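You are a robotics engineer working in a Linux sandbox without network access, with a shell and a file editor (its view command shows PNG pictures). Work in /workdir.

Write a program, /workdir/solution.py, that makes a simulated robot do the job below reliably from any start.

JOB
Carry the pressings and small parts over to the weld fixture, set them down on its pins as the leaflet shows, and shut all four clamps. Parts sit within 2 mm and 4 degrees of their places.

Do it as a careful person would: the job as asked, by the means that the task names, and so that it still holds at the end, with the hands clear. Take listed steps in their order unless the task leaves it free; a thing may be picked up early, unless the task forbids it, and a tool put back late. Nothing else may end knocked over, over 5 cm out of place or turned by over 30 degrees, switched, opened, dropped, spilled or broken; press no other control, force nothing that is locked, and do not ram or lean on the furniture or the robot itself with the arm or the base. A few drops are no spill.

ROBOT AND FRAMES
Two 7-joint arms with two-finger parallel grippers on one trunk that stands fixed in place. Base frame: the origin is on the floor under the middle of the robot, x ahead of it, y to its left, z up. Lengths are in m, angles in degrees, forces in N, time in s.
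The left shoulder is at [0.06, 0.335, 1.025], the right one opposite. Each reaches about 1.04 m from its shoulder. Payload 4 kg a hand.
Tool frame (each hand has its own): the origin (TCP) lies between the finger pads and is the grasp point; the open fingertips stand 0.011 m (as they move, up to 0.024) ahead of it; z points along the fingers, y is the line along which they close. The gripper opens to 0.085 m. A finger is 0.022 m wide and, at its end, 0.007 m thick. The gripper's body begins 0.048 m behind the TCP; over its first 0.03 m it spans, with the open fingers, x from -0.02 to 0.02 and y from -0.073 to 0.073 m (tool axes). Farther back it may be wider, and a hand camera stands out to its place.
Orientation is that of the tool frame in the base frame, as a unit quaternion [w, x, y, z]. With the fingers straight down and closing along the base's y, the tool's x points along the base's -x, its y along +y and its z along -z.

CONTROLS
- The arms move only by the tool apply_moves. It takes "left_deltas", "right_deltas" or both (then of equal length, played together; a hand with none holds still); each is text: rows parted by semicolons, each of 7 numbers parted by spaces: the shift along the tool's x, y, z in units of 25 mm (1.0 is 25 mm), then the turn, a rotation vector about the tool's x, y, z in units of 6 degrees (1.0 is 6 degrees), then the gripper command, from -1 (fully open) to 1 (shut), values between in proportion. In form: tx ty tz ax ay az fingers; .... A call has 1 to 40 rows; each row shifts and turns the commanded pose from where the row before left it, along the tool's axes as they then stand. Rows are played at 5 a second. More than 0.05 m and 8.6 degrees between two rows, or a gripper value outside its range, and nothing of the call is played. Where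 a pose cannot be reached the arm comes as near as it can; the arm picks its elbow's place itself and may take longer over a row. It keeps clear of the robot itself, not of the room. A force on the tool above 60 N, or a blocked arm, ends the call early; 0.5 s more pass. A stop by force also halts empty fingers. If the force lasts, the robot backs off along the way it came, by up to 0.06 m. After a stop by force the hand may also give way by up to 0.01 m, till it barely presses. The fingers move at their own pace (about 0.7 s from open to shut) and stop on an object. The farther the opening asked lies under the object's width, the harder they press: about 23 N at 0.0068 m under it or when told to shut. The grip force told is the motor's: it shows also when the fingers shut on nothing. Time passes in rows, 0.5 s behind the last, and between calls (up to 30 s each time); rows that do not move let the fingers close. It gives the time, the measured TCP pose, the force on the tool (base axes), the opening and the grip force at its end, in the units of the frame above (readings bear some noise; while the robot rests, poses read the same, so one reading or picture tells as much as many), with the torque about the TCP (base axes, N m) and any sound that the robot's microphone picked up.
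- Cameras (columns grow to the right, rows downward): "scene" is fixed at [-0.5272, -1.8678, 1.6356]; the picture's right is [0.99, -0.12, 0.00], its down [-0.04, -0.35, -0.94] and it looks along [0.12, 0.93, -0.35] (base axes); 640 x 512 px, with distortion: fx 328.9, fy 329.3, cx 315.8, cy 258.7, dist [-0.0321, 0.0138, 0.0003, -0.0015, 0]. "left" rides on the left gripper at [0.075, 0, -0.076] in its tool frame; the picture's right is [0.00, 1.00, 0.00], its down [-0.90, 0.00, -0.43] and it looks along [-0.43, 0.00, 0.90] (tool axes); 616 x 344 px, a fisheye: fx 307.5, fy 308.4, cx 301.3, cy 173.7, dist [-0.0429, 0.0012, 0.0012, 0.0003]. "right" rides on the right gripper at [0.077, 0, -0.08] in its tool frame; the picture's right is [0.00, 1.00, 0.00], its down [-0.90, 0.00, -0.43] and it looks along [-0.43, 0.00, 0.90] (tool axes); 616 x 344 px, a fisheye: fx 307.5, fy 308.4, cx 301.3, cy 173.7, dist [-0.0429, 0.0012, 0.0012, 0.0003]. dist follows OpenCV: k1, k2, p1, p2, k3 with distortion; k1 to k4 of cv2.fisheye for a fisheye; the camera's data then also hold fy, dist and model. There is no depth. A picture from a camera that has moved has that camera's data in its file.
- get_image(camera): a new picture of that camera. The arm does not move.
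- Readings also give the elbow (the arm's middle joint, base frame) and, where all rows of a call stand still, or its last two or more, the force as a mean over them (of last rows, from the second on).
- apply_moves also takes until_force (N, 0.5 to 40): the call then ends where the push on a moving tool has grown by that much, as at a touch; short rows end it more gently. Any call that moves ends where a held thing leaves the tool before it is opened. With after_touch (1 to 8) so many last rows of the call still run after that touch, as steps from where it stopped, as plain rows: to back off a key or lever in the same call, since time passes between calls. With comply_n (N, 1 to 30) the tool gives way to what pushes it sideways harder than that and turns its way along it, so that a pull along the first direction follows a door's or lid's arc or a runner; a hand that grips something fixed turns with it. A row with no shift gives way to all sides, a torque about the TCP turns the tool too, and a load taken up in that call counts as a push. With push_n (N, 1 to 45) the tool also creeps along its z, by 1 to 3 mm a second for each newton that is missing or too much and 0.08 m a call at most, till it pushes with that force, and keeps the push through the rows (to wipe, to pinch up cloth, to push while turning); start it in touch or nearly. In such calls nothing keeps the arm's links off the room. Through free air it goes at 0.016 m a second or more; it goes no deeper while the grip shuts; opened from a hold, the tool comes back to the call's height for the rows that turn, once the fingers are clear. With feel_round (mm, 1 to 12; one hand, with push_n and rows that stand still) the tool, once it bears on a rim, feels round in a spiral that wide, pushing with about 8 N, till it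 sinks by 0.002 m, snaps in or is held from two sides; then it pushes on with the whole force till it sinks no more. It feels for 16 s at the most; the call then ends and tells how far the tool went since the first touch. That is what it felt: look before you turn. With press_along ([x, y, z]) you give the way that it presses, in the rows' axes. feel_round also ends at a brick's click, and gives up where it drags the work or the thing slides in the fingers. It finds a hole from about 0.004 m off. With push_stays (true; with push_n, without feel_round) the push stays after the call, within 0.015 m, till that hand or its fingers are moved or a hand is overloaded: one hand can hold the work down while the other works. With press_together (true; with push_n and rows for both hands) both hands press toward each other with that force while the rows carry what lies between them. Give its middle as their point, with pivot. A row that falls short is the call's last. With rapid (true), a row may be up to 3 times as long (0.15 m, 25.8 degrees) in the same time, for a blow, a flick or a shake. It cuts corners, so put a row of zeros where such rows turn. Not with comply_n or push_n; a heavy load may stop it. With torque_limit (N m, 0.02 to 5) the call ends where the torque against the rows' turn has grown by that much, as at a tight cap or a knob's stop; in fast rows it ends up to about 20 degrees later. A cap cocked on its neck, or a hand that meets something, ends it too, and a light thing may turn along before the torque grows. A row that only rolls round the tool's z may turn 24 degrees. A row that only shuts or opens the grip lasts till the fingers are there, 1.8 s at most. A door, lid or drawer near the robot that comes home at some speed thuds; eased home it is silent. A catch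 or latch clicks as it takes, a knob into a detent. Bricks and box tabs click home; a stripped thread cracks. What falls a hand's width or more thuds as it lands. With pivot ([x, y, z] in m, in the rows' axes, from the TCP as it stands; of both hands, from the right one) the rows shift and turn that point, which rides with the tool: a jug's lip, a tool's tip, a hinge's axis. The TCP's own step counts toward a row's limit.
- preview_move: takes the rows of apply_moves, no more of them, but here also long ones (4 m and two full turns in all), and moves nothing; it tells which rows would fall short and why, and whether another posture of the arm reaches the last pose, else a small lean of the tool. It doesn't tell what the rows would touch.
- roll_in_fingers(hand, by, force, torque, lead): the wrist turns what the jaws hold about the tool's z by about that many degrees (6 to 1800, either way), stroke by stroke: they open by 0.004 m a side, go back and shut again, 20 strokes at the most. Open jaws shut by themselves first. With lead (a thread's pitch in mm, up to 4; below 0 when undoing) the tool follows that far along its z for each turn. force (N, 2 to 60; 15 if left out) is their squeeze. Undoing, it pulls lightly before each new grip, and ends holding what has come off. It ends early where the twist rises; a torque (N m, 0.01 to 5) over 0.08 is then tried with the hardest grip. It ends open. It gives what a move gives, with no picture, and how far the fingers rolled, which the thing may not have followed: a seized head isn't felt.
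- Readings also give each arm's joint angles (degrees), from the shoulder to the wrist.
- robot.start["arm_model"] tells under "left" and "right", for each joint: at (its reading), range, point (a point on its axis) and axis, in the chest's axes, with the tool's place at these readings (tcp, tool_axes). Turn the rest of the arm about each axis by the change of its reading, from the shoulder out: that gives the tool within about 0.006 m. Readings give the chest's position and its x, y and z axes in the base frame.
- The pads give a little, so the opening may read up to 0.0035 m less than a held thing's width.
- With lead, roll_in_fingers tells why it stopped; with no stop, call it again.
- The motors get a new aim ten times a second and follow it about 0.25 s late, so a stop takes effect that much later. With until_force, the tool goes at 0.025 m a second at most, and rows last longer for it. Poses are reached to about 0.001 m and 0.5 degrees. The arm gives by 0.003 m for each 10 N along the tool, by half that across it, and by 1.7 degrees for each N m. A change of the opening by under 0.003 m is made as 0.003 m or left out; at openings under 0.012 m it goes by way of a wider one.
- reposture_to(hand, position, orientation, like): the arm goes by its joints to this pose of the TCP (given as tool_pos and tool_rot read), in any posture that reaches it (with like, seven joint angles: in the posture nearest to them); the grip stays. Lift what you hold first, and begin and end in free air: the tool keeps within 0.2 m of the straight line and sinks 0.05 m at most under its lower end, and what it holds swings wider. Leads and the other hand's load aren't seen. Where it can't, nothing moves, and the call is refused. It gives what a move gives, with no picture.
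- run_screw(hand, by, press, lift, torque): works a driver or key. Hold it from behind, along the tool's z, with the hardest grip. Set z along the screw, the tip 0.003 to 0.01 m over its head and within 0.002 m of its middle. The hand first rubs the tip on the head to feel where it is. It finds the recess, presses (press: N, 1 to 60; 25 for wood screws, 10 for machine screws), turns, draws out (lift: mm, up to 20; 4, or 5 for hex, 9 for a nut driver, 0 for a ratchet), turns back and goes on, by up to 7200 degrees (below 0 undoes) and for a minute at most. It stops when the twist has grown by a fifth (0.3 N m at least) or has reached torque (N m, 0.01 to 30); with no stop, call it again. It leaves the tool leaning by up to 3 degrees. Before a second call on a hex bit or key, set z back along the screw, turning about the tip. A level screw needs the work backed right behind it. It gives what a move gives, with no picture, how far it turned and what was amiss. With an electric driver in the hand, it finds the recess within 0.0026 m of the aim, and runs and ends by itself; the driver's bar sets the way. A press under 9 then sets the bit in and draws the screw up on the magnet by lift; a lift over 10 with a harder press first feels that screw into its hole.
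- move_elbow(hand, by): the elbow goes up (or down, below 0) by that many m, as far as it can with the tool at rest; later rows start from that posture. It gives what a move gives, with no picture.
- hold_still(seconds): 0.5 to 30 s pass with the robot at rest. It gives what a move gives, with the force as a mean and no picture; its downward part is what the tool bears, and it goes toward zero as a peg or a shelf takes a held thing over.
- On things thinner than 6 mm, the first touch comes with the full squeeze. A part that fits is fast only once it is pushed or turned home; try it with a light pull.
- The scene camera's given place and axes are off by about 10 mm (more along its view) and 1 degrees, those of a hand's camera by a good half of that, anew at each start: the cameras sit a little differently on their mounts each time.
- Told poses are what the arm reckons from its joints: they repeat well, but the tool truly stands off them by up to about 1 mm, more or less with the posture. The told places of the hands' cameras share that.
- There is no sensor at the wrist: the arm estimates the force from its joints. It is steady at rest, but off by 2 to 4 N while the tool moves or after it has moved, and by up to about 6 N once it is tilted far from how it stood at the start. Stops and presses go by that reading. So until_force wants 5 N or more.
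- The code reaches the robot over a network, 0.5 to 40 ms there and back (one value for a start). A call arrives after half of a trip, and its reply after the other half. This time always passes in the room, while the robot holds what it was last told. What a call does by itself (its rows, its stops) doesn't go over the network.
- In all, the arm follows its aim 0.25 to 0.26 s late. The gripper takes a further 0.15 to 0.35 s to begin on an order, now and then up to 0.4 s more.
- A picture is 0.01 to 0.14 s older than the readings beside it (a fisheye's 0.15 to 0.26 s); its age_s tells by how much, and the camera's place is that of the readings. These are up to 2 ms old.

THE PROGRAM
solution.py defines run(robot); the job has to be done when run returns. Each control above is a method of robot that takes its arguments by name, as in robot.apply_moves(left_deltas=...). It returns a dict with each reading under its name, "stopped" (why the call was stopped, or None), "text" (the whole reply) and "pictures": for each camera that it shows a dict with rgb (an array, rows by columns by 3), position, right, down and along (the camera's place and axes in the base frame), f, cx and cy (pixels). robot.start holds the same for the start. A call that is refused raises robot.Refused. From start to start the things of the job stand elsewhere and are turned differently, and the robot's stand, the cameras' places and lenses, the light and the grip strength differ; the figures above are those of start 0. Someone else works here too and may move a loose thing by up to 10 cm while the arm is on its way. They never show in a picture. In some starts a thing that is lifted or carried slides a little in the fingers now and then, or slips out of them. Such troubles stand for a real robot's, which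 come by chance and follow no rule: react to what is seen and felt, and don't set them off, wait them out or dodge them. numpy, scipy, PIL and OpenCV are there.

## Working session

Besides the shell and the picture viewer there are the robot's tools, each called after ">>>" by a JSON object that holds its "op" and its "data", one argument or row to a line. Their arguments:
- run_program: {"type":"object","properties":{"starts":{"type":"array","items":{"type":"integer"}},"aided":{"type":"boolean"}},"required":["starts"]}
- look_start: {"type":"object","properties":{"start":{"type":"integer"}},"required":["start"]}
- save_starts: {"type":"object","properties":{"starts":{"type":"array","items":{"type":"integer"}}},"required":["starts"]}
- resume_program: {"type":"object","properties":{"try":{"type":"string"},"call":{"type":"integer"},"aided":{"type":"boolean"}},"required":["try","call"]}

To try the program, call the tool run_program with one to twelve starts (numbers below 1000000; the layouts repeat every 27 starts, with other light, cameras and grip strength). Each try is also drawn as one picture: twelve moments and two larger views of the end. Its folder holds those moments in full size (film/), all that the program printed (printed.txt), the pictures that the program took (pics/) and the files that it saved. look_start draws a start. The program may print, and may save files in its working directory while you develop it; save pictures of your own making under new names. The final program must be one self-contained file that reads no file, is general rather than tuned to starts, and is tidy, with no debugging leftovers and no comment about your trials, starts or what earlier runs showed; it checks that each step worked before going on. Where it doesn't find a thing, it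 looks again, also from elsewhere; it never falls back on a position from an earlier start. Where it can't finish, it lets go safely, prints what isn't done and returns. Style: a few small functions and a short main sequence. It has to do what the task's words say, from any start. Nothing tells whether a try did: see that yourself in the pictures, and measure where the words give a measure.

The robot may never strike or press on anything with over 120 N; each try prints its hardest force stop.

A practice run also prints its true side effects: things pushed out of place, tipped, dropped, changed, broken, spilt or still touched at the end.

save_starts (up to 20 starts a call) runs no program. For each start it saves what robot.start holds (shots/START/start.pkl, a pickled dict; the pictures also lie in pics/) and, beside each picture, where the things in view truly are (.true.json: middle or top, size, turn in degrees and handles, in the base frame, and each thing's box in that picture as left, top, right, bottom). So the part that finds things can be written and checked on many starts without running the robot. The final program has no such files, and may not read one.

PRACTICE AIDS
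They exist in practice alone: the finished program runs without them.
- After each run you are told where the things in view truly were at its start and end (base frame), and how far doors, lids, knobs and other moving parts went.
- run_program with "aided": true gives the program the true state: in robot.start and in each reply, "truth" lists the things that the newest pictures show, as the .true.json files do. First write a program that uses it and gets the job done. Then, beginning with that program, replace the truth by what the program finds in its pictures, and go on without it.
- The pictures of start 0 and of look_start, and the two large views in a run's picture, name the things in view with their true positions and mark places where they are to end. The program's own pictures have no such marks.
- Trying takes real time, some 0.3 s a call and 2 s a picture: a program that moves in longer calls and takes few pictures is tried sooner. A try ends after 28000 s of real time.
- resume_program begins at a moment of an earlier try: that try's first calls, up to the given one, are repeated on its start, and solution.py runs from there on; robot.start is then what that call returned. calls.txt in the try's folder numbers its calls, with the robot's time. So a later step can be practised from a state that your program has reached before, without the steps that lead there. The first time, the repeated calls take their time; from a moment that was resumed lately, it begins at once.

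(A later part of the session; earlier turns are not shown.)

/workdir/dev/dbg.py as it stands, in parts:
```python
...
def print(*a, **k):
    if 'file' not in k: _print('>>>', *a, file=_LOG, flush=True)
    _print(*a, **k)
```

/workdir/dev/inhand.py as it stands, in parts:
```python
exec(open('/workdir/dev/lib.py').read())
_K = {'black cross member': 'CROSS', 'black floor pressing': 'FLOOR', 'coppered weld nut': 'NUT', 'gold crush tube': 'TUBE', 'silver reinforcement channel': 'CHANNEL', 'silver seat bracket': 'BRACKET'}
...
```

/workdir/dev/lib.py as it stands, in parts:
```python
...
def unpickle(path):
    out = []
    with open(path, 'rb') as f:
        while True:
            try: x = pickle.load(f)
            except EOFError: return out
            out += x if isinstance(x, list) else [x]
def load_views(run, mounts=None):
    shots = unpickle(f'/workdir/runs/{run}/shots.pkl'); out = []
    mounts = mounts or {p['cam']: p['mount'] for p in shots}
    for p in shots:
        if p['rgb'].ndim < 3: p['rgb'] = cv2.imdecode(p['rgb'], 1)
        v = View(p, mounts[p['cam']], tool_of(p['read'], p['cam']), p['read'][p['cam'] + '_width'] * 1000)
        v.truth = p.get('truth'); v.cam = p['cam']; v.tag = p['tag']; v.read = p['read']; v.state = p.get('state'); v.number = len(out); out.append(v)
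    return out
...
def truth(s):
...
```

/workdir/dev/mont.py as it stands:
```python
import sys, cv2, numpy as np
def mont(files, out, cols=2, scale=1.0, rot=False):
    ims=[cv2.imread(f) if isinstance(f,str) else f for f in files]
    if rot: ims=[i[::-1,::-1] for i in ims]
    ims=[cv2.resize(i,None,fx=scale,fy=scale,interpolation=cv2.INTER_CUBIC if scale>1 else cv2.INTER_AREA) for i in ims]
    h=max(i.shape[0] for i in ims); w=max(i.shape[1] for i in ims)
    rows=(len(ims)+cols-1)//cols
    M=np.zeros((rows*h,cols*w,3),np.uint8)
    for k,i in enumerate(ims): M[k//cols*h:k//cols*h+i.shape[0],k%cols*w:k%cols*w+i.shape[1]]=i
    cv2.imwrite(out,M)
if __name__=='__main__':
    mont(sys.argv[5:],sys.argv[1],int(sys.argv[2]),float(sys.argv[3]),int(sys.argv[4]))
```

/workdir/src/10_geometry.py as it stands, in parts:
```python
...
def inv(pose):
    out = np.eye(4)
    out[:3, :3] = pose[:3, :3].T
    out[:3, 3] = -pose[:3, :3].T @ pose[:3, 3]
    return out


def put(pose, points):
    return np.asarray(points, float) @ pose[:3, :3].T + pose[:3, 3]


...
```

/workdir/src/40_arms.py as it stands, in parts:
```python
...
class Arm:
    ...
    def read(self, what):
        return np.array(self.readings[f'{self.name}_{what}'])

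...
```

>>> {"op": "run_program", "data": {
  "starts": [0,2,3,6,7,10,11,16,18,24],
  "aided": true
}}

```text
start 0: the program ran to its end; ended at 493 s after 286 calls; force stops 0; side effects: none; picture: runs/014_start0/film.png
truly, at the start (base frame, m): black floor pressing middle [0.715, 0.32, 0.777], turned 0.0 degrees; silver reinforcement channel middle [0.553, -0.522, 0.748], turned 80.0 degrees; black cross member middle [0.715, -0.455, 0.779], turned 0.0 degrees; gold crush tube middle [0.547, 0.059, 0.753], turned -42.0 degrees; silver seat bracket middle [0.547, -0.16, 0.751], turned -160.0 degrees; coppered weld nut middle [0.761, 0.228, 0.747], turned -34.0 degrees; gold crush tube middle [0.574, 0.224, 0.753], turned -117.0 degrees; silver seat bracket middle [0.812, -0.346, 0.751], turned -11.0 degrees; coppered weld nut middle [0.526, -0.298, 0.747], turned 109.0 degrees; left front clamp lever middle [0.6, 0.038, 0.805], turned to 95.0 degrees (shut 0.0, open 95.0); left end clamp lever middle [0.715, 0.133, 0.835], turned to 95.0 degrees (shut 0.0, open 95.0); right front clamp lever middle [0.6, -0.178, 0.805], turned to 95.0 degrees (shut 0.0, open 95.0); right end clamp lever middle [0.715, -0.273, 0.835], turned to 95.0 degrees (shut 0.0, open 95.0)
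truly, at the end (base frame, m): black floor pressing middle [0.712, 0.322, 0.777], turned 2.0 degrees; silver reinforcement channel middle [0.555, -0.532, 0.748], turned 82.0 degrees; black cross member middle [0.691, -0.437, 0.779], turned -25.0 degrees; gold crush tube middle [0.516, 0.37, 0.749], turned -167.0 degrees; silver seat bracket middle [0.537, -0.147, 0.751], turned -159.0 degrees; coppered weld nut middle [0.781, 0.246, 0.747], turned -67.0 degrees; gold crush tube middle [0.684, 0.198, 0.749], turned -97.0 degrees; silver seat bracket middle [0.795, -0.36, 0.751], turned 16.0 degrees; coppered weld nut middle [0.53, -0.28, 0.747], turned 96.0 degrees; right end clamp lever middle [0.715, -0.273, 0.835], turned to 95.0 degrees (shut 0.0, open 95.0); hard hat middle [1.11, -0.49, 0.81], turned -125.0 degrees
truly, parts that move: left front clamp lever turns from 0 (shut) to 95 (open) degrees: 95 at the start, 95 to 95 on the way, 95 at the end; left end clamp lever turns from 0 (shut) to 95 (open) degrees: 95 at the start, 95 to 95 on the way, 95 at the end; right front clamp lever turns from 0 (shut) to 95 (open) degrees: 95 at the start, 95 to 95 on the way, 95 at the end; right end clamp lever turns from 0 (shut) to 95 (open) degrees: 95 at the start, 95 to 95 on the way, 95 at the end
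clock: 493.3
left_tool_pos: [0.2796, 0.5403, 1.0597]
left_tool_rot: [-0.062, 0.92, 0.352, 0.163]
left_contact_force: [-0.5, -0.2, 1.8]
left_moment: [-0.1, -0.13, -0.08]
left_width: 0.085
left_finger_force: 0.0
left_joint angles: [-52.9, -14.5, -5.5, 119.4, -4.1, 55.1, 7.2]
left_elbow: [-0.0082, 0.2489, 1.4318]
right_tool_pos: [0.8204, -0.4898, 1.0962]
right_tool_rot: [0.033, 0.964, -0.149, 0.216]
right_contact_force: [-1.0, 0.2, 0.8]
right_moment: [-0.22, 0.0, -0.18]
right_width: 0.085
right_finger_force: 0.1
right_joint angles: [-10.3, 60.2, 23.8, 2.2, -20.6, 92.6, -5.6]
right_elbow: [0.419, -0.4012, 1.2321]
right hand out of reach, approached as far as the arm can: row 11 (row 11: joint 4 at its end (1 is at the shoulder); short by 0.01 m and 0.0 degrees)
right joints allow a turn about the tool's z of: [170.0, -180.0]
chest position: [0.0001, 0.0, 1.0248]
chest axes: [[1.0, 0.0, 0.0], [0.0, 1.0, 0.0], [0.0, 0.0, 1.0]]
['stopped', 'text', 'clock', 'left_tool_pos', 'left_tool_rot', 'left_contact_force', 'left_moment', 'left_width', 'left_finger_force', 'left_joint angles', 'left_elbow', 'right_tool_pos', 'right_tool_rot', 'right_contact_force', 'right_moment', 'right_width', 'right_finger_force', 'right_joint angles', 'right_elbow', 'right hand out of reach, approached as far as the arm can', "right joints allow a turn about the tool's z of", 'chest position', 'chest axes', 'truth', 'pictures']

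start 2: the program ran to its end; ended at 446 s after 270 calls; force stops 0; side effects: wf tube1 on the floor; picture: runs/014_start2/film.png
truly, at the start (base frame, m): black floor pressing middle [0.715, 0.37, 0.777], turned 0.0 degrees; silver reinforcement channel middle [0.541, -0.354, 0.748], turned -91.0 degrees; black cross member middle [0.715, -0.405, 0.779], turned 0.0 degrees; gold crush tube middle [0.6, 0.28, 0.753], turned -147.0 degrees; silver seat bracket middle [0.813, 0.482, 0.751], turned -105.0 degrees; coppered weld nut middle [0.524, 0.366, 0.747], turned 34.0 degrees; gold crush tube middle [0.547, 0.231, 0.753], turned 155.0 degrees; silver seat bracket middle [0.618, -0.273, 0.751], turned 170.0 degrees; coppered weld nut middle [0.54, -0.212, 0.747], turned 115.0 degrees; right front clamp lever middle [0.6, -0.128, 0.805], turned to 95.0 degrees (shut 0.0, open 95.0); left front clamp lever middle [0.6, 0.088, 0.805], turned to 95.0 degrees (shut 0.0, open 95.0); right end clamp lever middle [0.715, -0.223, 0.835], turned to 95.0 degrees (shut 0.0, open 95.0); left end clamp lever middle [0.715, 0.183, 0.835], turned to 95.0 degrees (shut 0.0, open 95.0)
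truly, at the end (base frame, m): 
truly, parts that move: right front clamp lever turns from 0 (shut) to 95 (open) degrees: 95 at the start, 95 to 95 on the way, 95 at the end; left front clamp lever turns from 0 (shut) to 95 (open) degrees: 95 at the start, 95 to 95 on the way, 95 at the end; right end clamp lever turns from 0 (shut) to 95 (open) degrees: 95 at the start, 95 to 95 on the way, 95 at the end; left end clamp lever turns from 0 (shut) to 95 (open) degrees: 95 at the start, 95 to 95 on the way, 95 at the end
clock: 446.2
left_tool_pos: [0.2806, 0.5402, 1.0603]
left_tool_rot: [-0.06, 0.919, 0.353, 0.164]
left_contact_force: [-1.6, 0.2, -1.4]
left_moment: [0.16, -0.32, 0.0]
left_width: 0.0847
left_finger_force: 0.1
left_joint angles: [-51.7, -14.4, -4.7, 119.4, -3.8, 55.0, 6.6]
left_elbow: [-0.0101, 0.251, 1.4321]
right_tool_pos: [0.8258, -0.4423, 1.1018]
right_tool_rot: [0.023, 0.97, -0.106, 0.217]
right_contact_force: [-0.8, -0.7, -0.6]
right_moment: [0.09, 0.06, 0.07]
right_width: 0.0853
right_finger_force: 0.0
right_joint angles: [-7.1, 59.8, 27.6, 1.8, -25.4, 93.5, -3.9]
right_elbow: [0.4219, -0.381, 1.2341]
right hand out of reach, approached as far as the arm can: row 12 (row 12: joint 4 at its end (1 is at the shoulder); short by 0.031 m and 0.0 degrees)
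right joints allow a turn about the tool's z of: [170.0, -170.0]
chest position: [-0.0, -0.0001, 1.0249]
chest axes: [[1.0, 0.0, 0.0], [0.0, 1.0, 0.0], [0.0, 0.0, 1.0]]
['stopped', 'text', 'clock', 'left_tool_pos', 'left_tool_rot', 'left_contact_force', 'left_moment', 'left_width', 'left_finger_force', 'left_joint angles', 'left_elbow', 'right_tool_pos', 'right_tool_rot', 'right_contact_force', 'right_moment', 'right_width', 'right_finger_force', 'right_joint angles', 'right_elbow', 'right hand out of reach, approached as far as the arm can', "right joints allow a turn about the tool's z of", 'chest position', 'chest axes', 'truth', 'pictures']

start 3: the program ran to its end; ended at 399 s after 258 calls; force stops 0; side effects: wf saddle1 on the floor; wf saddle1 was dropped, not set down; wf liner was dropped, not set down; picture: runs/014_start3/film.png
truly, at the start (base frame, m): black floor pressing middle [0.767, -0.244, 0.777], turned -45.0 degrees; silver reinforcement channel middle [0.052, -0.727, 0.748], turned -133.0 degrees; black cross member middle [0.219, -0.792, 0.779], turned -45.0 degrees; gold crush tube middle [0.579, -0.22, 0.753], turned 89.0 degrees; silver seat bracket middle [0.693, -0.355, 0.751], turned 66.0 degrees; coppered weld nut middle [0.595, -0.138, 0.747], turned 151.0 degrees; gold crush tube middle [0.406, -0.344, 0.753], turned -34.0 degrees; silver seat bracket middle [0.213, -0.636, 0.751], turned 124.0 degrees; coppered weld nut middle [0.449, -0.331, 0.747], turned -126.0 degrees; right front clamp lever middle [0.334, -0.515, 0.805], turned to 95.0 degrees (shut 0.0, open 95.0); left front clamp lever middle [0.487, -0.362, 0.805], turned to 95.0 degrees (shut 0.0, open 95.0); right end clamp lever middle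 [0.348, -0.663, 0.835], turned to 95.0 degrees (shut 0.0, open 95.0); left end clamp lever middle [0.635, -0.376, 0.835], turned to 95.0 degrees (shut 0.0, open 95.0)
truly, at the end (base frame, m): black floor pressing middle [0.773, -0.241, 0.777], turned -42.0 degrees; silver reinforcement channel middle [0.02, -0.7, 0.755], turned -145.0 degrees; black cross member middle [0.222, -0.789, 0.779], turned -46.0 degrees; silver seat bracket middle [0.691, -0.41, 0.751], turned 71.0 degrees; coppered weld nut middle [0.58, -0.13, 0.747], turned 138.0 degrees; gold crush tube middle [0.405, -0.344, 0.753], turned -46.0 degrees; silver seat bracket middle [-0.305, -0.407, 0.011], turned 161.0 degrees; coppered weld nut middle [0.435, -0.3, 0.747], turned -82.0 degrees; leaflet middle [0.743, -0.701, 0.873], turned -134.0 degrees
truly, parts that move: right front clamp lever turns from 0 (shut) to 95 (open) degrees: 95 at the start, 95 to 95 on the way, 95 at the end; left front clamp lever turns from 0 (shut) to 95 (open) degrees: 95 at the start, 95 to 95 on the way, 95 at the end; right end clamp lever turns from 0 (shut) to 95 (open) degrees: 95 at the start, 95 to 95 on the way, 95 at the end; left end clamp lever turns from 0 (shut) to 95 (open) degrees: 95 at the start, 95 to 95 on the way, 95 at the end
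clock: 398.5
left_tool_pos: [0.28, 0.5401, 1.0602]
left_tool_rot: [-0.063, 0.92, 0.353, 0.16]
left_contact_force: [0.9, -0.5, 0.7]
left_moment: [-0.04, 0.04, 0.43]
left_width: 0.085
left_finger_force: 0.2
left_joint angles: [-51.3, -14.3, -4.8, 119.2, -3.1, 55.3, 5.8]
left_elbow: [-0.0099, 0.252, 1.4321]
right_tool_pos: [0.5744, -0.6984, 1.228]
right_tool_rot: [0.146, 0.719, -0.659, 0.163]
right_contact_force: [1.4, -0.1, 0.3]
right_moment: [-0.04, 0.01, -0.16]
right_width: 0.085
right_finger_force: 0.0
right_joint angles: [-25.6, 49.3, -54.2, 1.6, 77.2, 114.5, -48.0]
right_elbow: [0.3413, -0.4739, 1.303]
right hand out of reach, approached as far as the arm can: row 20 (row 20: joint 4 at its end (1 is at the shoulder); short by 0.021 m and 0.0 degrees)
right joints allow a turn about the tool's z of: [120.0, -220.0]
chest position: [0.0, 0.0001, 1.0247]
chest axes: [[1.0, 0.0, 0.0], [0.0, 1.0, 0.0], [0.0, 0.0, 1.0]]
['stopped', 'text', 'clock', 'left_tool_pos', 'left_tool_rot', 'left_contact_force', 'left_moment', 'left_width', 'left_finger_force', 'left_joint angles', 'left_elbow', 'right_tool_pos', 'right_tool_rot', 'right_contact_force', 'right_moment', 'right_width', 'right_finger_force', 'right_joint angles', 'right_elbow', 'right hand out of reach, approached as far as the arm can', "right joints allow a turn about the tool's z of", 'chest position', 'chest axes', 'truth', 'pictures']

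start 6: the program ran to its end; ended at 480 s after 285 calls; force stops 0; side effects: none; picture: runs/014_start6/film.png
truly, at the start (base frame, m): black floor pressing middle [0.715, 0.32, 0.777], turned 0.0 degrees; silver reinforcement channel middle [0.53, -0.286, 0.748], turned 110.0 degrees; black cross member middle [0.715, -0.455, 0.779], turned 0.0 degrees; gold crush tube middle [0.581, 0.174, 0.753], turned 86.0 degrees; silver seat bracket middle [0.733, 0.166, 0.751], turned 74.0 degrees; coppered weld nut middle [0.564, 0.056, 0.747], turned 18.0 degrees; gold crush tube middle [0.647, 0.18, 0.753], turned -39.0 degrees; silver seat bracket middle [0.693, -0.351, 0.751], turned 133.0 degrees; coppered weld nut middle [0.812, -0.324, 0.747], turned 40.0 degrees; left front clamp lever middle [0.6, 0.038, 0.805], turned to 95.0 degrees (shut 0.0, open 95.0); right front clamp lever middle [0.6, -0.178, 0.805], turned to 95.0 degrees (shut 0.0, open 95.0); left end clamp lever middle [0.715, 0.133, 0.835], turned to 95.0 degrees (shut 0.0, open 95.0); right end clamp lever middle [0.715, -0.273, 0.835], turned to 95.0 degrees (shut 0.0, open 95.0)
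truly, at the end (base frame, m): black floor pressing middle [0.717, 0.32, 0.777], turned 2.0 degrees; silver reinforcement channel middle [0.541, -0.285, 0.748], turned 110.0 degrees; black cross member middle [0.718, -0.443, 0.779], turned 2.0 degrees; gold crush tube middle [0.529, 0.284, 0.749], turned 109.0 degrees; silver seat bracket middle [0.645, 0.205, 0.751], turned 87.0 degrees; coppered weld nut middle [0.573, 0.075, 0.747], turned 23.0 degrees; gold crush tube middle [0.639, 0.163, 0.749], turned 29.0 degrees; silver seat bracket middle [0.662, -0.39, 0.751], turned 88.0 degrees; coppered weld nut middle [0.844, -0.335, 0.747], turned 75.0 degrees; right end clamp lever middle [0.715, -0.273, 0.835], turned to 95.0 degrees (shut 0.0, open 95.0); hard hat middle [1.11, -0.49, 0.81], turned -125.0 degrees
truly, parts that move: left front clamp lever turns from 0 (shut) to 95 (open) degrees: 95 at the start, 95 to 95 on the way, 95 at the end; right front clamp lever turns from 0 (shut) to 95 (open) degrees: 95 at the start, 95 to 95 on the way, 95 at the end; left end clamp lever turns from 0 (shut) to 95 (open) degrees: 95 at the start, 95 to 95 on the way, 95 at the end; right end clamp lever turns from 0 (shut) to 95 (open) degrees: 95 at the start, 95 to 95 on the way, 95 at the end
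clock: 480.4
left_tool_pos: [0.2806, 0.5396, 1.0603]
left_tool_rot: [-0.062, 0.92, 0.352, 0.162]
left_contact_force: [0.1, 0.2, -0.4]
left_moment: [0.12, 0.12, -0.1]
left_width: 0.0851
left_finger_force: 0.1
left_joint angles: [-51.5, -14.4, -4.8, 119.3, -3.5, 55.2, 6.3]
left_elbow: [-0.01, 0.2511, 1.4319]
right_tool_pos: [0.8212, -0.4893, 1.0974]
right_tool_rot: [0.036, 0.964, -0.15, 0.218]
right_contact_force: [-0.1, 0.7, 2.1]
right_moment: [0.03, 0.03, -0.02]
right_width: 0.0851
right_finger_force: 0.0
right_joint angles: [-10.3, 60.5, 20.4, 1.4, -17.0, 92.9, -6.0]
right_elbow: [0.42, -0.4009, 1.2299]
right hand out of reach, approached as far as the arm can: row 11 (row 11: joint 4 at its end (1 is at the shoulder); short by 0.007 m and 0.0 degrees)
right joints allow a turn about the tool's z of: [170.0, -180.0]
chest position: [0.0001, 0.0001, 1.025]
chest axes: [[1.0, 0.0, 0.0], [0.0, 1.0, 0.0], [0.0, 0.0, 1.0]]
['stopped', 'text', 'clock', 'left_tool_pos', 'left_tool_rot', 'left_contact_force', 'left_moment', 'left_width', 'left_finger_force', 'left_joint angles', 'left_elbow', 'right_tool_pos', 'right_tool_rot', 'right_contact_force', 'right_moment', 'right_width', 'right_finger_force', 'right_joint angles', 'right_elbow', 'right hand out of reach, approached as far as the arm can', "right joints allow a turn about the tool's z of", 'chest position', 'chest axes', 'truth', 'pictures']

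start 7: the program ran to its end; ended at 441 s after 270 calls; force stops 0; side effects: none; picture: runs/014_start7/film.png
truly, at the start (base frame, m): black floor pressing middle [0.682, 0.335, 0.777], turned 5.0 degrees; silver reinforcement channel middle [0.65, -0.556, 0.748], turned -179.0 degrees; black cross member middle [0.715, -0.455, 0.779], turned 0.0 degrees; gold crush tube middle [0.632, 0.213, 0.753], turned 124.0 degrees; silver seat bracket middle [0.72, 0.258, 0.751], turned -95.0 degrees; coppered weld nut middle [0.573, -0.055, 0.747], turned 166.0 degrees; gold crush tube middle [0.541, 0.017, 0.753], turned 173.0 degrees; silver seat bracket middle [0.857, -0.23, 0.751], turned -33.0 degrees; coppered weld nut middle [0.594, 0.0, 0.747], turned -123.0 degrees; right front clamp lever middle [0.6, -0.178, 0.805], turned to 95.0 degrees (shut 0.0, open 95.0); left front clamp lever middle [0.6, 0.038, 0.805], turned to 95.0 degrees (shut 0.0, open 95.0); left end clamp lever middle [0.715, 0.133, 0.835], turned to 95.0 degrees (shut 0.0, open 95.0); right end clamp lever middle [0.715, -0.273, 0.835], turned to 95.0 degrees (shut 0.0, open 95.0)
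truly, at the end (base frame, m): black floor pressing middle [0.682, 0.334, 0.777], turned 6.0 degrees; silver reinforcement channel middle [0.644, -0.585, 0.755], turned 179.0 degrees; black cross member middle [0.712, -0.454, 0.779], turned 0.0 degrees; gold crush tube middle [0.733, 0.188, 0.749], turned 114.0 degrees; silver seat bracket middle [0.893, 0.186, 0.751], turned -86.0 degrees; coppered weld nut middle [0.59, -0.059, 0.751], turned -115.0 degrees; gold crush tube middle [0.584, 0.02, 0.749], turned 98.0 degrees; silver seat bracket middle [0.85, -0.134, 0.751], turned -34.0 degrees; coppered weld nut middle [0.591, -0.001, 0.747], turned -117.0 degrees; right end clamp lever middle [0.715, -0.273, 0.835], turned to 95.0 degrees (shut 0.0, open 95.0); hard hat middle [1.11, -0.49, 0.81], turned -125.0 degrees
truly, parts that move: right front clamp lever turns from 0 (shut) to 95 (open) degrees: 95 at the start, 95 to 95 on the way, 95 at the end; left front clamp lever turns from 0 (shut) to 95 (open) degrees: 95 at the start, 94 to 95 on the way, 94 at the end; left end clamp lever turns from 0 (shut) to 95 (open) degrees: 95 at the start, 95 to 95 on the way, 95 at the end; right end clamp lever turns from 0 (shut) to 95 (open) degrees: 95 at the start, 95 to 95 on the way, 95 at the end
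clock: 441.3
left_tool_pos: [0.28, 0.5401, 1.0602]
left_tool_rot: [-0.061, 0.919, 0.352, 0.165]
left_contact_force: [0.6, -1.7, 0.6]
left_moment: [0.47, -0.2, 0.09]
left_width: 0.0852
left_finger_force: 0.0
left_joint angles: [-53.3, -14.6, -5.8, 119.5, -4.3, 54.9, 7.3]
left_elbow: [-0.0079, 0.2478, 1.432]
right_tool_pos: [0.8185, -0.4903, 1.099]
right_tool_rot: [0.034, 0.965, -0.148, 0.216]
right_contact_force: [-0.6, 0.7, 1.4]
right_moment: [0.02, 0.0, 0.13]
right_width: 0.0852
right_finger_force: 0.1
right_joint angles: [-10.4, 59.9, 21.8, 2.3, -18.6, 92.8, -5.3]
right_elbow: [0.4179, -0.4012, 1.234]
right hand out of reach, approached as far as the arm can: row 11 (row 11: joint 4 at its end (1 is at the shoulder); short by 0.008 m and 0.0 degrees)
right joints allow a turn about the tool's z of: [170.0, -180.0]
chest position: [-0.0001, -0.0, 1.0247]
chest axes: [[1.0, 0.0, 0.0001], [0.0, 1.0, 0.0], [-0.0001, 0.0, 1.0]]
['stopped', 'text', 'clock', 'left_tool_pos', 'left_tool_rot', 'left_contact_force', 'left_moment', 'left_width', 'left_finger_force', 'left_joint angles', 'left_elbow', 'right_tool_pos', 'right_tool_rot', 'right_contact_force', 'right_moment', 'right_width', 'right_finger_force', 'right_joint angles', 'right_elbow', 'right hand out of reach, approached as far as the arm can', "right joints allow a turn about the tool's z of", 'chest position', 'chest axes', 'truth', 'pictures']

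start 10: the program ran to its end; ended at 469 s after 284 calls; force stops 0; side effects: wf tube1 on the floor; wf liner was dropped, not set down; wf saddle1 was dropped, not set down; wf saddle0 was dropped, not set down; picture: runs/014_start10/film.png
truly, at the start (base frame, m): black floor pressing middle [0.726, 0.343, 0.777], turned 11.0 degrees; silver reinforcement channel middle [0.532, -0.436, 0.748], turned 86.0 degrees; black cross member middle [0.715, -0.455, 0.779], turned 0.0 degrees; gold crush tube middle [0.53, 0.198, 0.753], turned 47.0 degrees; silver seat bracket middle [0.642, 0.238, 0.751], turned -57.0 degrees; coppered weld nut middle [0.532, 0.14, 0.747], turned -52.0 degrees; gold crush tube middle [0.502, 0.255, 0.753], turned 129.0 degrees; silver seat bracket middle [0.65, -0.342, 0.751], turned -58.0 degrees; coppered weld nut middle [0.521, -0.097, 0.747], turned -7.0 degrees; right front clamp lever middle [0.6, -0.178, 0.805], turned to 95.0 degrees (shut 0.0, open 95.0); right end clamp lever middle [0.715, -0.273, 0.835], turned to 95.0 degrees (shut 0.0, open 95.0); left front clamp lever middle [0.6, 0.038, 0.805], turned to 95.0 degrees (shut 0.0, open 95.0); left end clamp lever middle [0.715, 0.133, 0.835], turned to 95.0 degrees (shut 0.0, open 95.0)
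truly, at the end (base frame, m): black floor pressing middle [0.731, 0.35, 0.777], turned 12.0 degrees; silver reinforcement channel middle [0.532, -0.444, 0.748], turned 89.0 degrees; black cross member middle [0.712, -0.455, 0.779], turned -10.0 degrees; silver seat bracket middle [0.621, 0.201, 0.751], turned -33.0 degrees; coppered weld nut middle [0.561, 0.14, 0.751], turned -139.0 degrees; silver seat bracket middle [0.707, -0.321, 0.751], turned 151.0 degrees; coppered weld nut middle [0.541, -0.173, 0.751], turned -107.0 degrees; right end clamp lever middle [0.715, -0.273, 0.835], turned to 95.0 degrees (shut 0.0, open 95.0); hard hat middle [1.11, -0.49, 0.81], turned -125.0 degrees
truly, parts that move: right front clamp lever turns from 0 (shut) to 95 (open) degrees: 95 at the start, 95 to 95 on the way, 95 at the end; right end clamp lever turns from 0 (shut) to 95 (open) degrees: 95 at the start, 95 to 95 on the way, 95 at the end; left front clamp lever turns from 0 (shut) to 95 (open) degrees: 95 at the start, 95 to 95 on the way, 95 at the end; left end clamp lever turns from 0 (shut) to 95 (open) degrees: 95 at the start, 95 to 95 on the way, 95 at the end
clock: 468.8
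left_tool_pos: [0.2808, 0.54, 1.0601]
left_tool_rot: [-0.062, 0.919, 0.354, 0.164]
left_contact_force: [0.3, 1.5, -0.2]
left_moment: [-0.2, -0.12, -0.01]
left_width: 0.0852
left_finger_force: 0.0
left_joint angles: [-53.1, -14.5, -5.9, 119.4, -4.0, 54.9, 6.7]
left_elbow: [-0.0079, 0.248, 1.4319]
right_tool_pos: [0.8188, -0.4896, 1.0979]
right_tool_rot: [0.034, 0.965, -0.147, 0.216]
right_contact_force: [0.9, -2.2, -1.3]
right_moment: [0.28, 0.16, 0.03]
right_width: 0.0852
right_finger_force: 0.1
right_joint angles: [-10.3, 59.9, 21.5, 2.7, -18.3, 92.6, -5.3]
right_elbow: [0.4181, -0.4009, 1.2339]
right hand out of reach, approached as far as the arm can: row 11 (row 11: joint 4 at its end (1 is at the shoulder); short by 0.01 m and 0.0 degrees)
right joints allow a turn about the tool's z of: [170.0, -180.0]
chest position: [0.0, 0.0, 1.0249]
chest axes: [[1.0, 0.0, 0.0], [0.0, 1.0, 0.0], [0.0, 0.0, 1.0]]
['stopped', 'text', 'clock', 'left_tool_pos', 'left_tool_rot', 'left_contact_force', 'left_moment', 'left_width', 'left_finger_force', 'left_joint angles', 'left_elbow', 'right_tool_pos', 'right_tool_rot', 'right_contact_force', 'right_moment', 'right_width', 'right_finger_force', 'right_joint angles', 'right_elbow', 'right hand out of reach, approached as far as the arm can', "right joints allow a turn about the tool's z of", 'chest position', 'chest axes', 'truth', 'pictures']

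start 11: the program ran to its end; ended at 491 s after 284 calls; force stops 0; side effects: wf tube0 on the floor; picture: runs/014_start11/film.png
truly, at the start (base frame, m): black floor pressing middle [0.585, 0.366, 0.772], turned -1.0 degrees; silver reinforcement channel middle [0.666, -0.272, 0.748], turned -4.0 degrees; black cross member middle [0.715, -0.405, 0.779], turned 0.0 degrees; gold crush tube middle [0.523, 0.236, 0.753], turned 103.0 degrees; silver seat bracket middle [0.531, 0.457, 0.751], turned -23.0 degrees; coppered weld nut middle [0.567, -0.124, 0.747], turned 120.0 degrees; gold crush tube middle [0.522, 0.127, 0.753], turned -58.0 degrees; silver seat bracket middle [0.557, -0.011, 0.751], turned -110.0 degrees; coppered weld nut middle [0.7, -0.328, 0.747], turned -136.0 degrees; right front clamp lever middle [0.6, -0.128, 0.805], turned to 95.0 degrees (shut 0.0, open 95.0); left front clamp lever middle [0.6, 0.088, 0.805], turned to 95.0 degrees (shut 0.0, open 95.0); right end clamp lever middle [0.715, -0.223, 0.835], turned to 95.0 degrees (shut 0.0, open 95.0); left end clamp lever middle [0.715, 0.183, 0.835], turned to 95.0 degrees (shut 0.0, open 95.0)
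truly, at the end (base frame, m): black floor pressing middle [0.568, 0.359, 0.769], turned -6.0 degrees; silver reinforcement channel middle [0.665, -0.288, 0.748], turned -7.0 degrees; black cross member middle [0.714, -0.405, 0.779], turned 0.0 degrees; silver seat bracket middle [0.54, 0.5, 0.751], turned -167.0 degrees; coppered weld nut middle [0.544, -0.097, 0.747], turned 118.0 degrees; gold crush tube middle [0.524, 0.217, 0.749], turned -8.0 degrees; silver seat bracket middle [0.595, -0.051, 0.76], turned 51.0 degrees; coppered weld nut middle [0.705, -0.333, 0.746], turned -11.0 degrees; right end clamp lever middle [0.715, -0.223, 0.835], turned to 95.0 degrees (shut 0.0, open 95.0); hard hat middle [1.11, -0.44, 0.81], turned -125.0 degrees
truly, parts that move: right front clamp lever turns from 0 (shut) to 95 (open) degrees: 95 at the start, 95 to 95 on the way, 95 at the end; left front clamp lever turns from 0 (shut) to 95 (open) degrees: 95 at the start, 95 to 95 on the way, 95 at the end; right end clamp lever turns from 0 (shut) to 95 (open) degrees: 95 at the start, 95 to 95 on the way, 95 at the end; left end clamp lever turns from 0 (shut) to 95 (open) degrees: 95 at the start, 95 to 95 on the way, 95 at the end
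clock: 491.5
left_tool_pos: [0.2805, 0.5394, 1.0595]
left_tool_rot: [-0.062, 0.92, 0.352, 0.163]
left_contact_force: [-3.0, 2.0, 0.6]
left_moment: [-0.43, -0.3, -0.32]
left_width: 0.0851
left_finger_force: 0.0
left_joint angles: [-52.3, -14.5, -5.5, 119.5, -3.7, 55.0, 6.5]
left_elbow: [-0.009, 0.2498, 1.4321]
right_tool_pos: [0.8256, -0.4425, 1.1022]
right_tool_rot: [0.022, 0.971, -0.103, 0.217]
right_contact_force: [-1.3, -0.4, 0.3]
right_moment: [-0.11, -0.42, 0.28]
right_width: 0.0851
right_finger_force: 0.2
right_joint angles: [-7.4, 59.8, 16.8, 2.1, -14.8, 93.0, -3.6]
right_elbow: [0.421, -0.383, 1.235]
right hand out of reach, approached as far as the arm can: row 12 (row 12: joint 4 at its end (1 is at the shoulder); short by 0.028 m and 0.0 degrees)
right joints allow a turn about the tool's z of: [170.0, -170.0]
chest position: [0.0001, 0.0001, 1.0248]
chest axes: [[1.0, 0.0, 0.0], [0.0, 1.0, 0.0], [0.0, 0.0, 1.0]]
['stopped', 'text', 'clock', 'left_tool_pos', 'left_tool_rot', 'left_contact_force', 'left_moment', 'left_width', 'left_finger_force', 'left_joint angles', 'left_elbow', 'right_tool_pos', 'right_tool_rot', 'right_contact_force', 'right_moment', 'right_width', 'right_finger_force', 'right_joint angles', 'right_elbow', 'right hand out of reach, approached as far as the arm can', "right joints allow a turn about the tool's z of", 'chest position', 'chest axes', 'truth', 'pictures']

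start 16: the program ran to its end; ended at 399 s after 260 calls; force stops 0; side effects: none; picture: runs/014_start16/film.png
truly, at the start (base frame, m): black floor pressing middle [0.803, -0.209, 0.777], turned -45.0 degrees; silver reinforcement channel middle [0.15, -0.619, 0.748], turned -141.0 degrees; black cross member middle [0.266, -0.759, 0.779], turned -61.0 degrees; gold crush tube middle [0.652, -0.213, 0.753], turned -95.0 degrees; silver seat bracket middle [0.74, -0.329, 0.751], turned 76.0 degrees; coppered weld nut middle [0.357, -0.461, 0.747], turned -29.0 degrees; gold crush tube middle [0.551, -0.246, 0.753], turned 161.0 degrees; silver seat bracket middle [0.289, -0.649, 0.751], turned 172.0 degrees; coppered weld nut middle [0.41, -0.333, 0.747], turned 108.0 degrees; right end clamp lever middle [0.383, -0.628, 0.835], turned to 95.0 degrees (shut 0.0, open 95.0); right front clamp lever middle [0.369, -0.48, 0.805], turned to 95.0 degrees (shut 0.0, open 95.0); left front clamp lever middle [0.522, -0.327, 0.805], turned to 95.0 degrees (shut 0.0, open 95.0); left end clamp lever middle [0.67, -0.341, 0.835], turned to 95.0 degrees (shut 0.0, open 95.0)
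truly, at the end (base frame, m): 
truly, parts that move: right end clamp lever turns from 0 (shut) to 95 (open) degrees: 95 at the start, 95 to 95 on the way, 95 at the end; right front clamp lever turns from 0 (shut) to 95 (open) degrees: 95 at the start, 95 to 95 on the way, 95 at the end; left front clamp lever turns from 0 (shut) to 95 (open) degrees: 95 at the start, 95 to 95 on the way, 95 at the end; left end clamp lever turns from 0 (shut) to 95 (open) degrees: 95 at the start, 95 to 95 on the way, 95 at the end
clock: 399.4
left_tool_pos: [0.28, 0.5401, 1.06]
left_tool_rot: [-0.063, 0.92, 0.353, 0.16]
left_contact_force: [-0.4, 0.3, -2.0]
left_moment: [-0.11, 0.02, -0.16]
left_width: 0.0851
left_finger_force: 0.1
left_joint angles: [-52.7, -14.3, -5.8, 119.2, -3.6, 55.4, 6.3]
left_elbow: [-0.0068, 0.2501, 1.4319]
right_tool_pos: [0.5646, -0.6633, 1.262]
right_tool_rot: [0.139, 0.752, -0.622, 0.168]
right_contact_force: [-1.2, -0.2, 1.0]
right_moment: [0.18, -0.06, 0.18]
right_width: 0.0851
right_finger_force: 0.1
right_joint angles: [-22.3, 43.2, 16.4, 4.3, 7.7, 115.8, -42.0]
right_elbow: [0.3262, -0.445, 1.3301]
right hand out of reach, approached as far as the arm can: row 18 (row 18: joint 4, 6 at its end (1 is at the shoulder); short by 0.01 m and 0.0 degrees)
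right joints allow a turn about the tool's z of: [130.0, -210.0]
chest position: [0.0002, 0.0001, 1.0248]
chest axes: [[1.0, 0.0, 0.0], [0.0, 1.0, 0.0], [0.0, 0.0, 1.0]]
['stopped', 'text', 'clock', 'left_tool_pos', 'left_tool_rot', 'left_contact_force', 'left_moment', 'left_width', 'left_finger_force', 'left_joint angles', 'left_elbow', 'right_tool_pos', 'right_tool_rot', 'right_contact_force', 'right_moment', 'right_width', 'right_finger_force', 'right_joint angles', 'right_elbow', 'right hand out of reach, approached as far as the arm can', "right joints allow a turn about the tool's z of", 'chest position', 'chest axes', 'truth', 'pictures']

start 18: the program ran to its end; ended at 437 s after 263 calls; force stops 0; side effects: wf tube1 on the floor; picture: runs/014_start18/film.png
truly, at the start (base frame, m): black floor pressing middle [0.715, 0.27, 0.777], turned 0.0 degrees; silver reinforcement channel middle [0.535, -0.352, 0.748], turned -82.0 degrees; black cross member middle [0.715, -0.505, 0.779], turned 0.0 degrees; gold crush tube middle [0.686, 0.132, 0.753], turned 27.0 degrees; silver seat bracket middle [0.769, 0.144, 0.751], turned 167.0 degrees; coppered weld nut middle [0.55, -0.059, 0.747], turned 133.0 degrees; gold crush tube middle [0.565, -0.202, 0.753], turned 26.0 degrees; silver seat bracket middle [0.739, -0.38, 0.751], turned -174.0 degrees; coppered weld nut middle [0.645, -0.373, 0.747], turned -107.0 degrees; left front clamp lever middle [0.6, -0.012, 0.805], turned to 95.0 degrees (shut 0.0, open 95.0); left end clamp lever middle [0.715, 0.083, 0.835], turned to 95.0 degrees (shut 0.0, open 95.0); right front clamp lever middle [0.6, -0.228, 0.805], turned to 95.0 degrees (shut 0.0, open 95.0)
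truly, at the end (base frame, m): black floor pressing middle [0.714, 0.271, 0.777], turned 4.0 degrees; silver reinforcement channel middle [0.543, -0.366, 0.748], turned -75.0 degrees; black cross member middle [0.709, -0.508, 0.779], turned 10.0 degrees; gold crush tube middle [0.679, 0.165, 0.753], turned 8.0 degrees; silver seat bracket middle [0.769, 0.144, 0.751], turned 167.0 degrees; coppered weld nut middle [0.545, -0.048, 0.747], turned 104.0 degrees; silver seat bracket middle [0.634, -0.393, 0.751], turned -87.0 degrees; coppered weld nut middle [0.595, -0.353, 0.746], turned -40.0 degrees; right end clamp lever middle [0.715, -0.323, 0.835], turned to 95.0 degrees (shut 0.0, open 95.0); hard hat middle [1.11, -0.54, 0.81], turned -125.0 degrees
truly, parts that move: left front clamp lever turns from 0 (shut) to 95 (open) degrees: 95 at the start, 95 to 95 on the way, 95 at the end; left end clamp lever turns from 0 (shut) to 95 (open) degrees: 95 at the start, 95 to 95 on the way, 95 at the end; right front clamp lever turns from 0 (shut) to 95 (open) degrees: 95 at the start, 95 to 95 on the way, 95 at the end; right end clamp lever turns from 0 (shut) to 95 (open) degrees: 95 at the start, 95 to 95 on the way, 95 at the end
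clock: 437.0
left_tool_pos: [0.2798, 0.5404, 1.0602]
left_tool_rot: [-0.062, 0.92, 0.352, 0.161]
left_contact_force: [1.4, -0.6, 0.0]
left_moment: [0.23, 0.01, 0.18]
left_width: 0.0852
left_finger_force: 0.1
left_joint angles: [-53.1, -14.3, -5.9, 119.2, -3.9, 55.3, 6.9]
left_elbow: [-0.007, 0.249, 1.432]
right_tool_pos: [0.8123, -0.5375, 1.0898]
right_tool_rot: [0.044, 0.957, -0.188, 0.215]
right_contact_force: [2.8, 0.6, -1.6]
right_moment: [-0.01, 0.27, -0.21]
right_width: 0.0852
right_finger_force: 0.2
right_joint angles: [-13.4, 60.5, 24.9, 3.0, -20.9, 91.7, -6.6]
right_elbow: [0.4159, -0.4211, 1.23]
right hand out of reach, approached as far as the arm can: row 11 (row 11: joint 4 at its end (1 is at the shoulder); short by 0.02 m and 0.0 degrees)
right joints allow a turn about the tool's z of: [170.0, -180.0]
chest position: [0.0, -0.0, 1.0247]
chest axes: [[1.0, 0.0, 0.0], [0.0, 1.0, 0.0], [0.0, 0.0, 1.0]]
['stopped', 'text', 'clock', 'left_tool_pos', 'left_tool_rot', 'left_contact_force', 'left_moment', 'left_width', 'left_finger_force', 'left_joint angles', 'left_elbow', 'right_tool_pos', 'right_tool_rot', 'right_contact_force', 'right_moment', 'right_width', 'right_finger_force', 'right_joint angles', 'right_elbow', 'right hand out of reach, approached as far as the arm can', "right joints allow a turn about the tool's z of", 'chest position', 'chest axes', 'truth', 'pictures']

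start 24: the program ran to its end; ended at 442 s after 260 calls; force stops 0; side effects: none; picture: runs/014_start24/film.png
truly, at the start (base frame, m): black floor pressing middle [0.715, 0.32, 0.777], turned 0.0 degrees; silver reinforcement channel middle [0.521, -0.343, 0.748], turned -83.0 degrees; black cross member middle [0.715, -0.455, 0.779], turned 0.0 degrees; gold crush tube middle [0.505, 0.089, 0.753], turned 156.0 degrees; silver seat bracket middle [0.582, 0.187, 0.751], turned -179.0 degrees; coppered weld nut middle [0.546, -0.031, 0.747], turned 10.0 degrees; gold crush tube middle [0.717, 0.195, 0.753], turned -158.0 degrees; silver seat bracket middle [0.773, -0.314, 0.751], turned -36.0 degrees; coppered weld nut middle [0.53, -0.094, 0.747], turned -89.0 degrees; right front clamp lever middle [0.6, -0.178, 0.805], turned to 95.0 degrees (shut 0.0, open 95.0); right end clamp lever middle [0.715, -0.273, 0.835], turned to 95.0 degrees (shut 0.0, open 95.0); left front clamp lever middle [0.6, 0.038, 0.805], turned to 95.0 degrees (shut 0.0, open 95.0); left end clamp lever middle [0.715, 0.133, 0.835], turned to 95.0 degrees (shut 0.0, open 95.0)
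truly, at the end (base frame, m): black floor pressing middle [0.713, 0.321, 0.777], turned 4.0 degrees; silver reinforcement channel middle [0.526, -0.344, 0.748], turned -85.0 degrees; black cross member middle [0.709, -0.459, 0.779], turned -6.0 degrees; gold crush tube middle [0.551, 0.244, 0.753], turned 89.0 degrees; silver seat bracket middle [0.654, 0.211, 0.751], turned 30.0 degrees; coppered weld nut middle [0.504, -0.038, 0.747], turned 7.0 degrees; gold crush tube middle [0.73, 0.219, 0.749], turned 115.0 degrees; silver seat bracket middle [0.773, -0.314, 0.751], turned -36.0 degrees; coppered weld nut middle [0.513, -0.098, 0.746], turned -47.0 degrees; right end clamp lever middle [0.715, -0.273, 0.835], turned to 95.0 degrees (shut 0.0, open 95.0); hard hat middle [1.11, -0.49, 0.81], turned -125.0 degrees
truly, parts that move: right front clamp lever turns from 0 (shut) to 95 (open) degrees: 95 at the start, 95 to 95 on the way, 95 at the end; right end clamp lever turns from 0 (shut) to 95 (open) degrees: 95 at the start, 95 to 95 on the way, 95 at the end; left front clamp lever turns from 0 (shut) to 95 (open) degrees: 95 at the start, 95 to 95 on the way, 95 at the end; left end clamp lever turns from 0 (shut) to 95 (open) degrees: 95 at the start, 95 to 95 on the way, 95 at the end
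clock: 442.4
left_tool_pos: [0.2805, 0.5396, 1.0602]
left_tool_rot: [-0.065, 0.92, 0.351, 0.162]
left_contact_force: [-1.0, -0.7, 1.1]
left_moment: [0.13, -0.09, -0.01]
left_width: 0.0853
left_finger_force: 0.1
left_joint angles: [-51.2, -14.5, -4.8, 119.4, -3.1, 55.0, 5.9]
left_elbow: [-0.0109, 0.251, 1.432]
right_tool_pos: [0.817, -0.4919, 1.0979]
right_tool_rot: [0.033, 0.965, -0.149, 0.213]
right_contact_force: [1.3, -1.9, 0.3]
right_moment: [0.14, 0.18, 0.13]
right_width: 0.0853
right_finger_force: 0.0
right_joint angles: [-10.6, 59.8, 19.8, 2.8, -16.8, 92.7, -5.2]
right_elbow: [0.417, -0.402, 1.2351]
right hand out of reach, approached as far as the arm can: row 11 (row 11: joint 4 at its end (1 is at the shoulder); short by 0.011 m and 0.0 degrees)
right joints allow a turn about the tool's z of: [170.0, -180.0]
chest position: [-0.0002, -0.0001, 1.0249]
chest axes: [[1.0, 0.0, 0.0], [0.0, 1.0, 0.0], [0.0, 0.0, 1.0]]
['stopped', 'text', 'clock', 'left_tool_pos', 'left_tool_rot', 'left_contact_force', 'left_moment', 'left_width', 'left_finger_force', 'left_joint angles', 'left_elbow', 'right_tool_pos', 'right_tool_rot', 'right_contact_force', 'right_moment', 'right_width', 'right_finger_force', 'right_joint angles', 'right_elbow', 'right hand out of reach, approached as far as the arm can', "right joints allow a turn about the tool's z of", 'chest position', 'chest axes', 'truth', 'pictures']
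```

```bash
cd /workdir && cat > dev/drops.py <<'E'
exec(open('/workdir/dev/lib.py').read())
_K = {'black cross member': 'cross member', 'black floor pressing': 'floor pressing', 'coppered weld nut': 'weld nut', 'gold crush tube': 'crush tube', 'silver reinforcement channel': 'channel', 'silver seat bracket': 'seat bracket'}
for run in sorted(glob.glob('/workdir/runs/014_*')):
    shots=unpickle(run+'/shots.pkl'); s=int(run.split('start')[1]); F,_=truth(s); th={}
    for p in shots[-9:]:
        for t in (p['truth']['things'] if isinstance(p['truth'],dict) else p['truth']):
            if t['name'] in _K: th[t['name'],tuple(np.round(t['centre'],2))]=t
    print(run.split('/')[-1], '; '.join('%s %s t%s'%(_K[t['name']].split()[-1],put(inv(F),np.array(t['centre'])*1000).round().astype(int),t.get('tilt')) for t in th.values() if t.get('tilt')!=0))
print(t)
E
python3 dev/drops.py; grep -h -E "NOT PICKED|left the tool" runs/014_*/trace.txt | cut -c1-60,150-260; grep -c DROP runs/014_*/trace.txt
```

```text
014_start0 tube [-199  440    9] t90; tube [-31 268   9] t90; bracket [  80 -290   11] t180
014_start10 tube [-556   90 -685] t90; nut [-154  210   11] t109; bracket [  -8 -251   11] t180; nut [-174 -103   11] t109
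014_start11 pressing [-147  379   29] t10; tube [-255  355 -731] t90; bracket [-175  520   11] t180; tube [-191  237    9] t90; bracket [-120  -31   20] t90; nut [ -10 -313    6] t180
014_start16 
014_start18 nut [-120 -233    6] t180
014_start2 
014_start24 bracket [-61 281  11] t180; tube [ 15 289   9] t90; nut [-202  -28    6] t180
014_start3 channel [-206 -461   15] t86; tube [-176  164    9] t90; bracket [-643 -484 -729] t180
014_start6 tube [-186  354    9] t90; bracket [-70 275  11] t180; tube [-76 233   9] t90
014_start7 channel [ -71 -515   15] t86; tube [ 18 258   9] t90; bracket [178 256  11] t180; nut [-125   11   11] t109; tube [-131   90    9] t90
{'name': 'right front clamp lever', 'centre': [0.6, -0.178, 0.805], 'handles': [[0.576, -0.178, 0.795]], 'moves': 'turns', 'axis': [0.0, -1.0, 0.0], 'pivot': [0.636, -0.178, 0.8], 'now': 95.0, 'shut_open': [0.0, 95.0]}
[187.6  386] NOT PICKED seat bracket
[362.0  701]   move pick_up<run 5  FAIL stopped in row 5 (le15.9   0.1  -0.   -0.2] F [ 1.2  0.3 -0.8] w 0.0 at [-172. -328.  180.] q [ 50  65  19  32 -48  64  60] 
[364.2  703] NOT PICKED channel
[167.2  342] NOT PICKED seat bracket
[176.5  363] NOT PICKED seat bracket
runs/014_start0/trace.txt:9
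runs/014_start10/trace.txt:9
runs/014_start11/trace.txt:9
runs/014_start16/trace.txt:9
runs/014_start18/trace.txt:8
runs/014_start2/trace.txt:8
runs/014_start24/trace.txt:8
runs/014_start3/trace.txt:9
runs/014_start6/trace.txt:9
runs/014_start7/trace.txt:8
```

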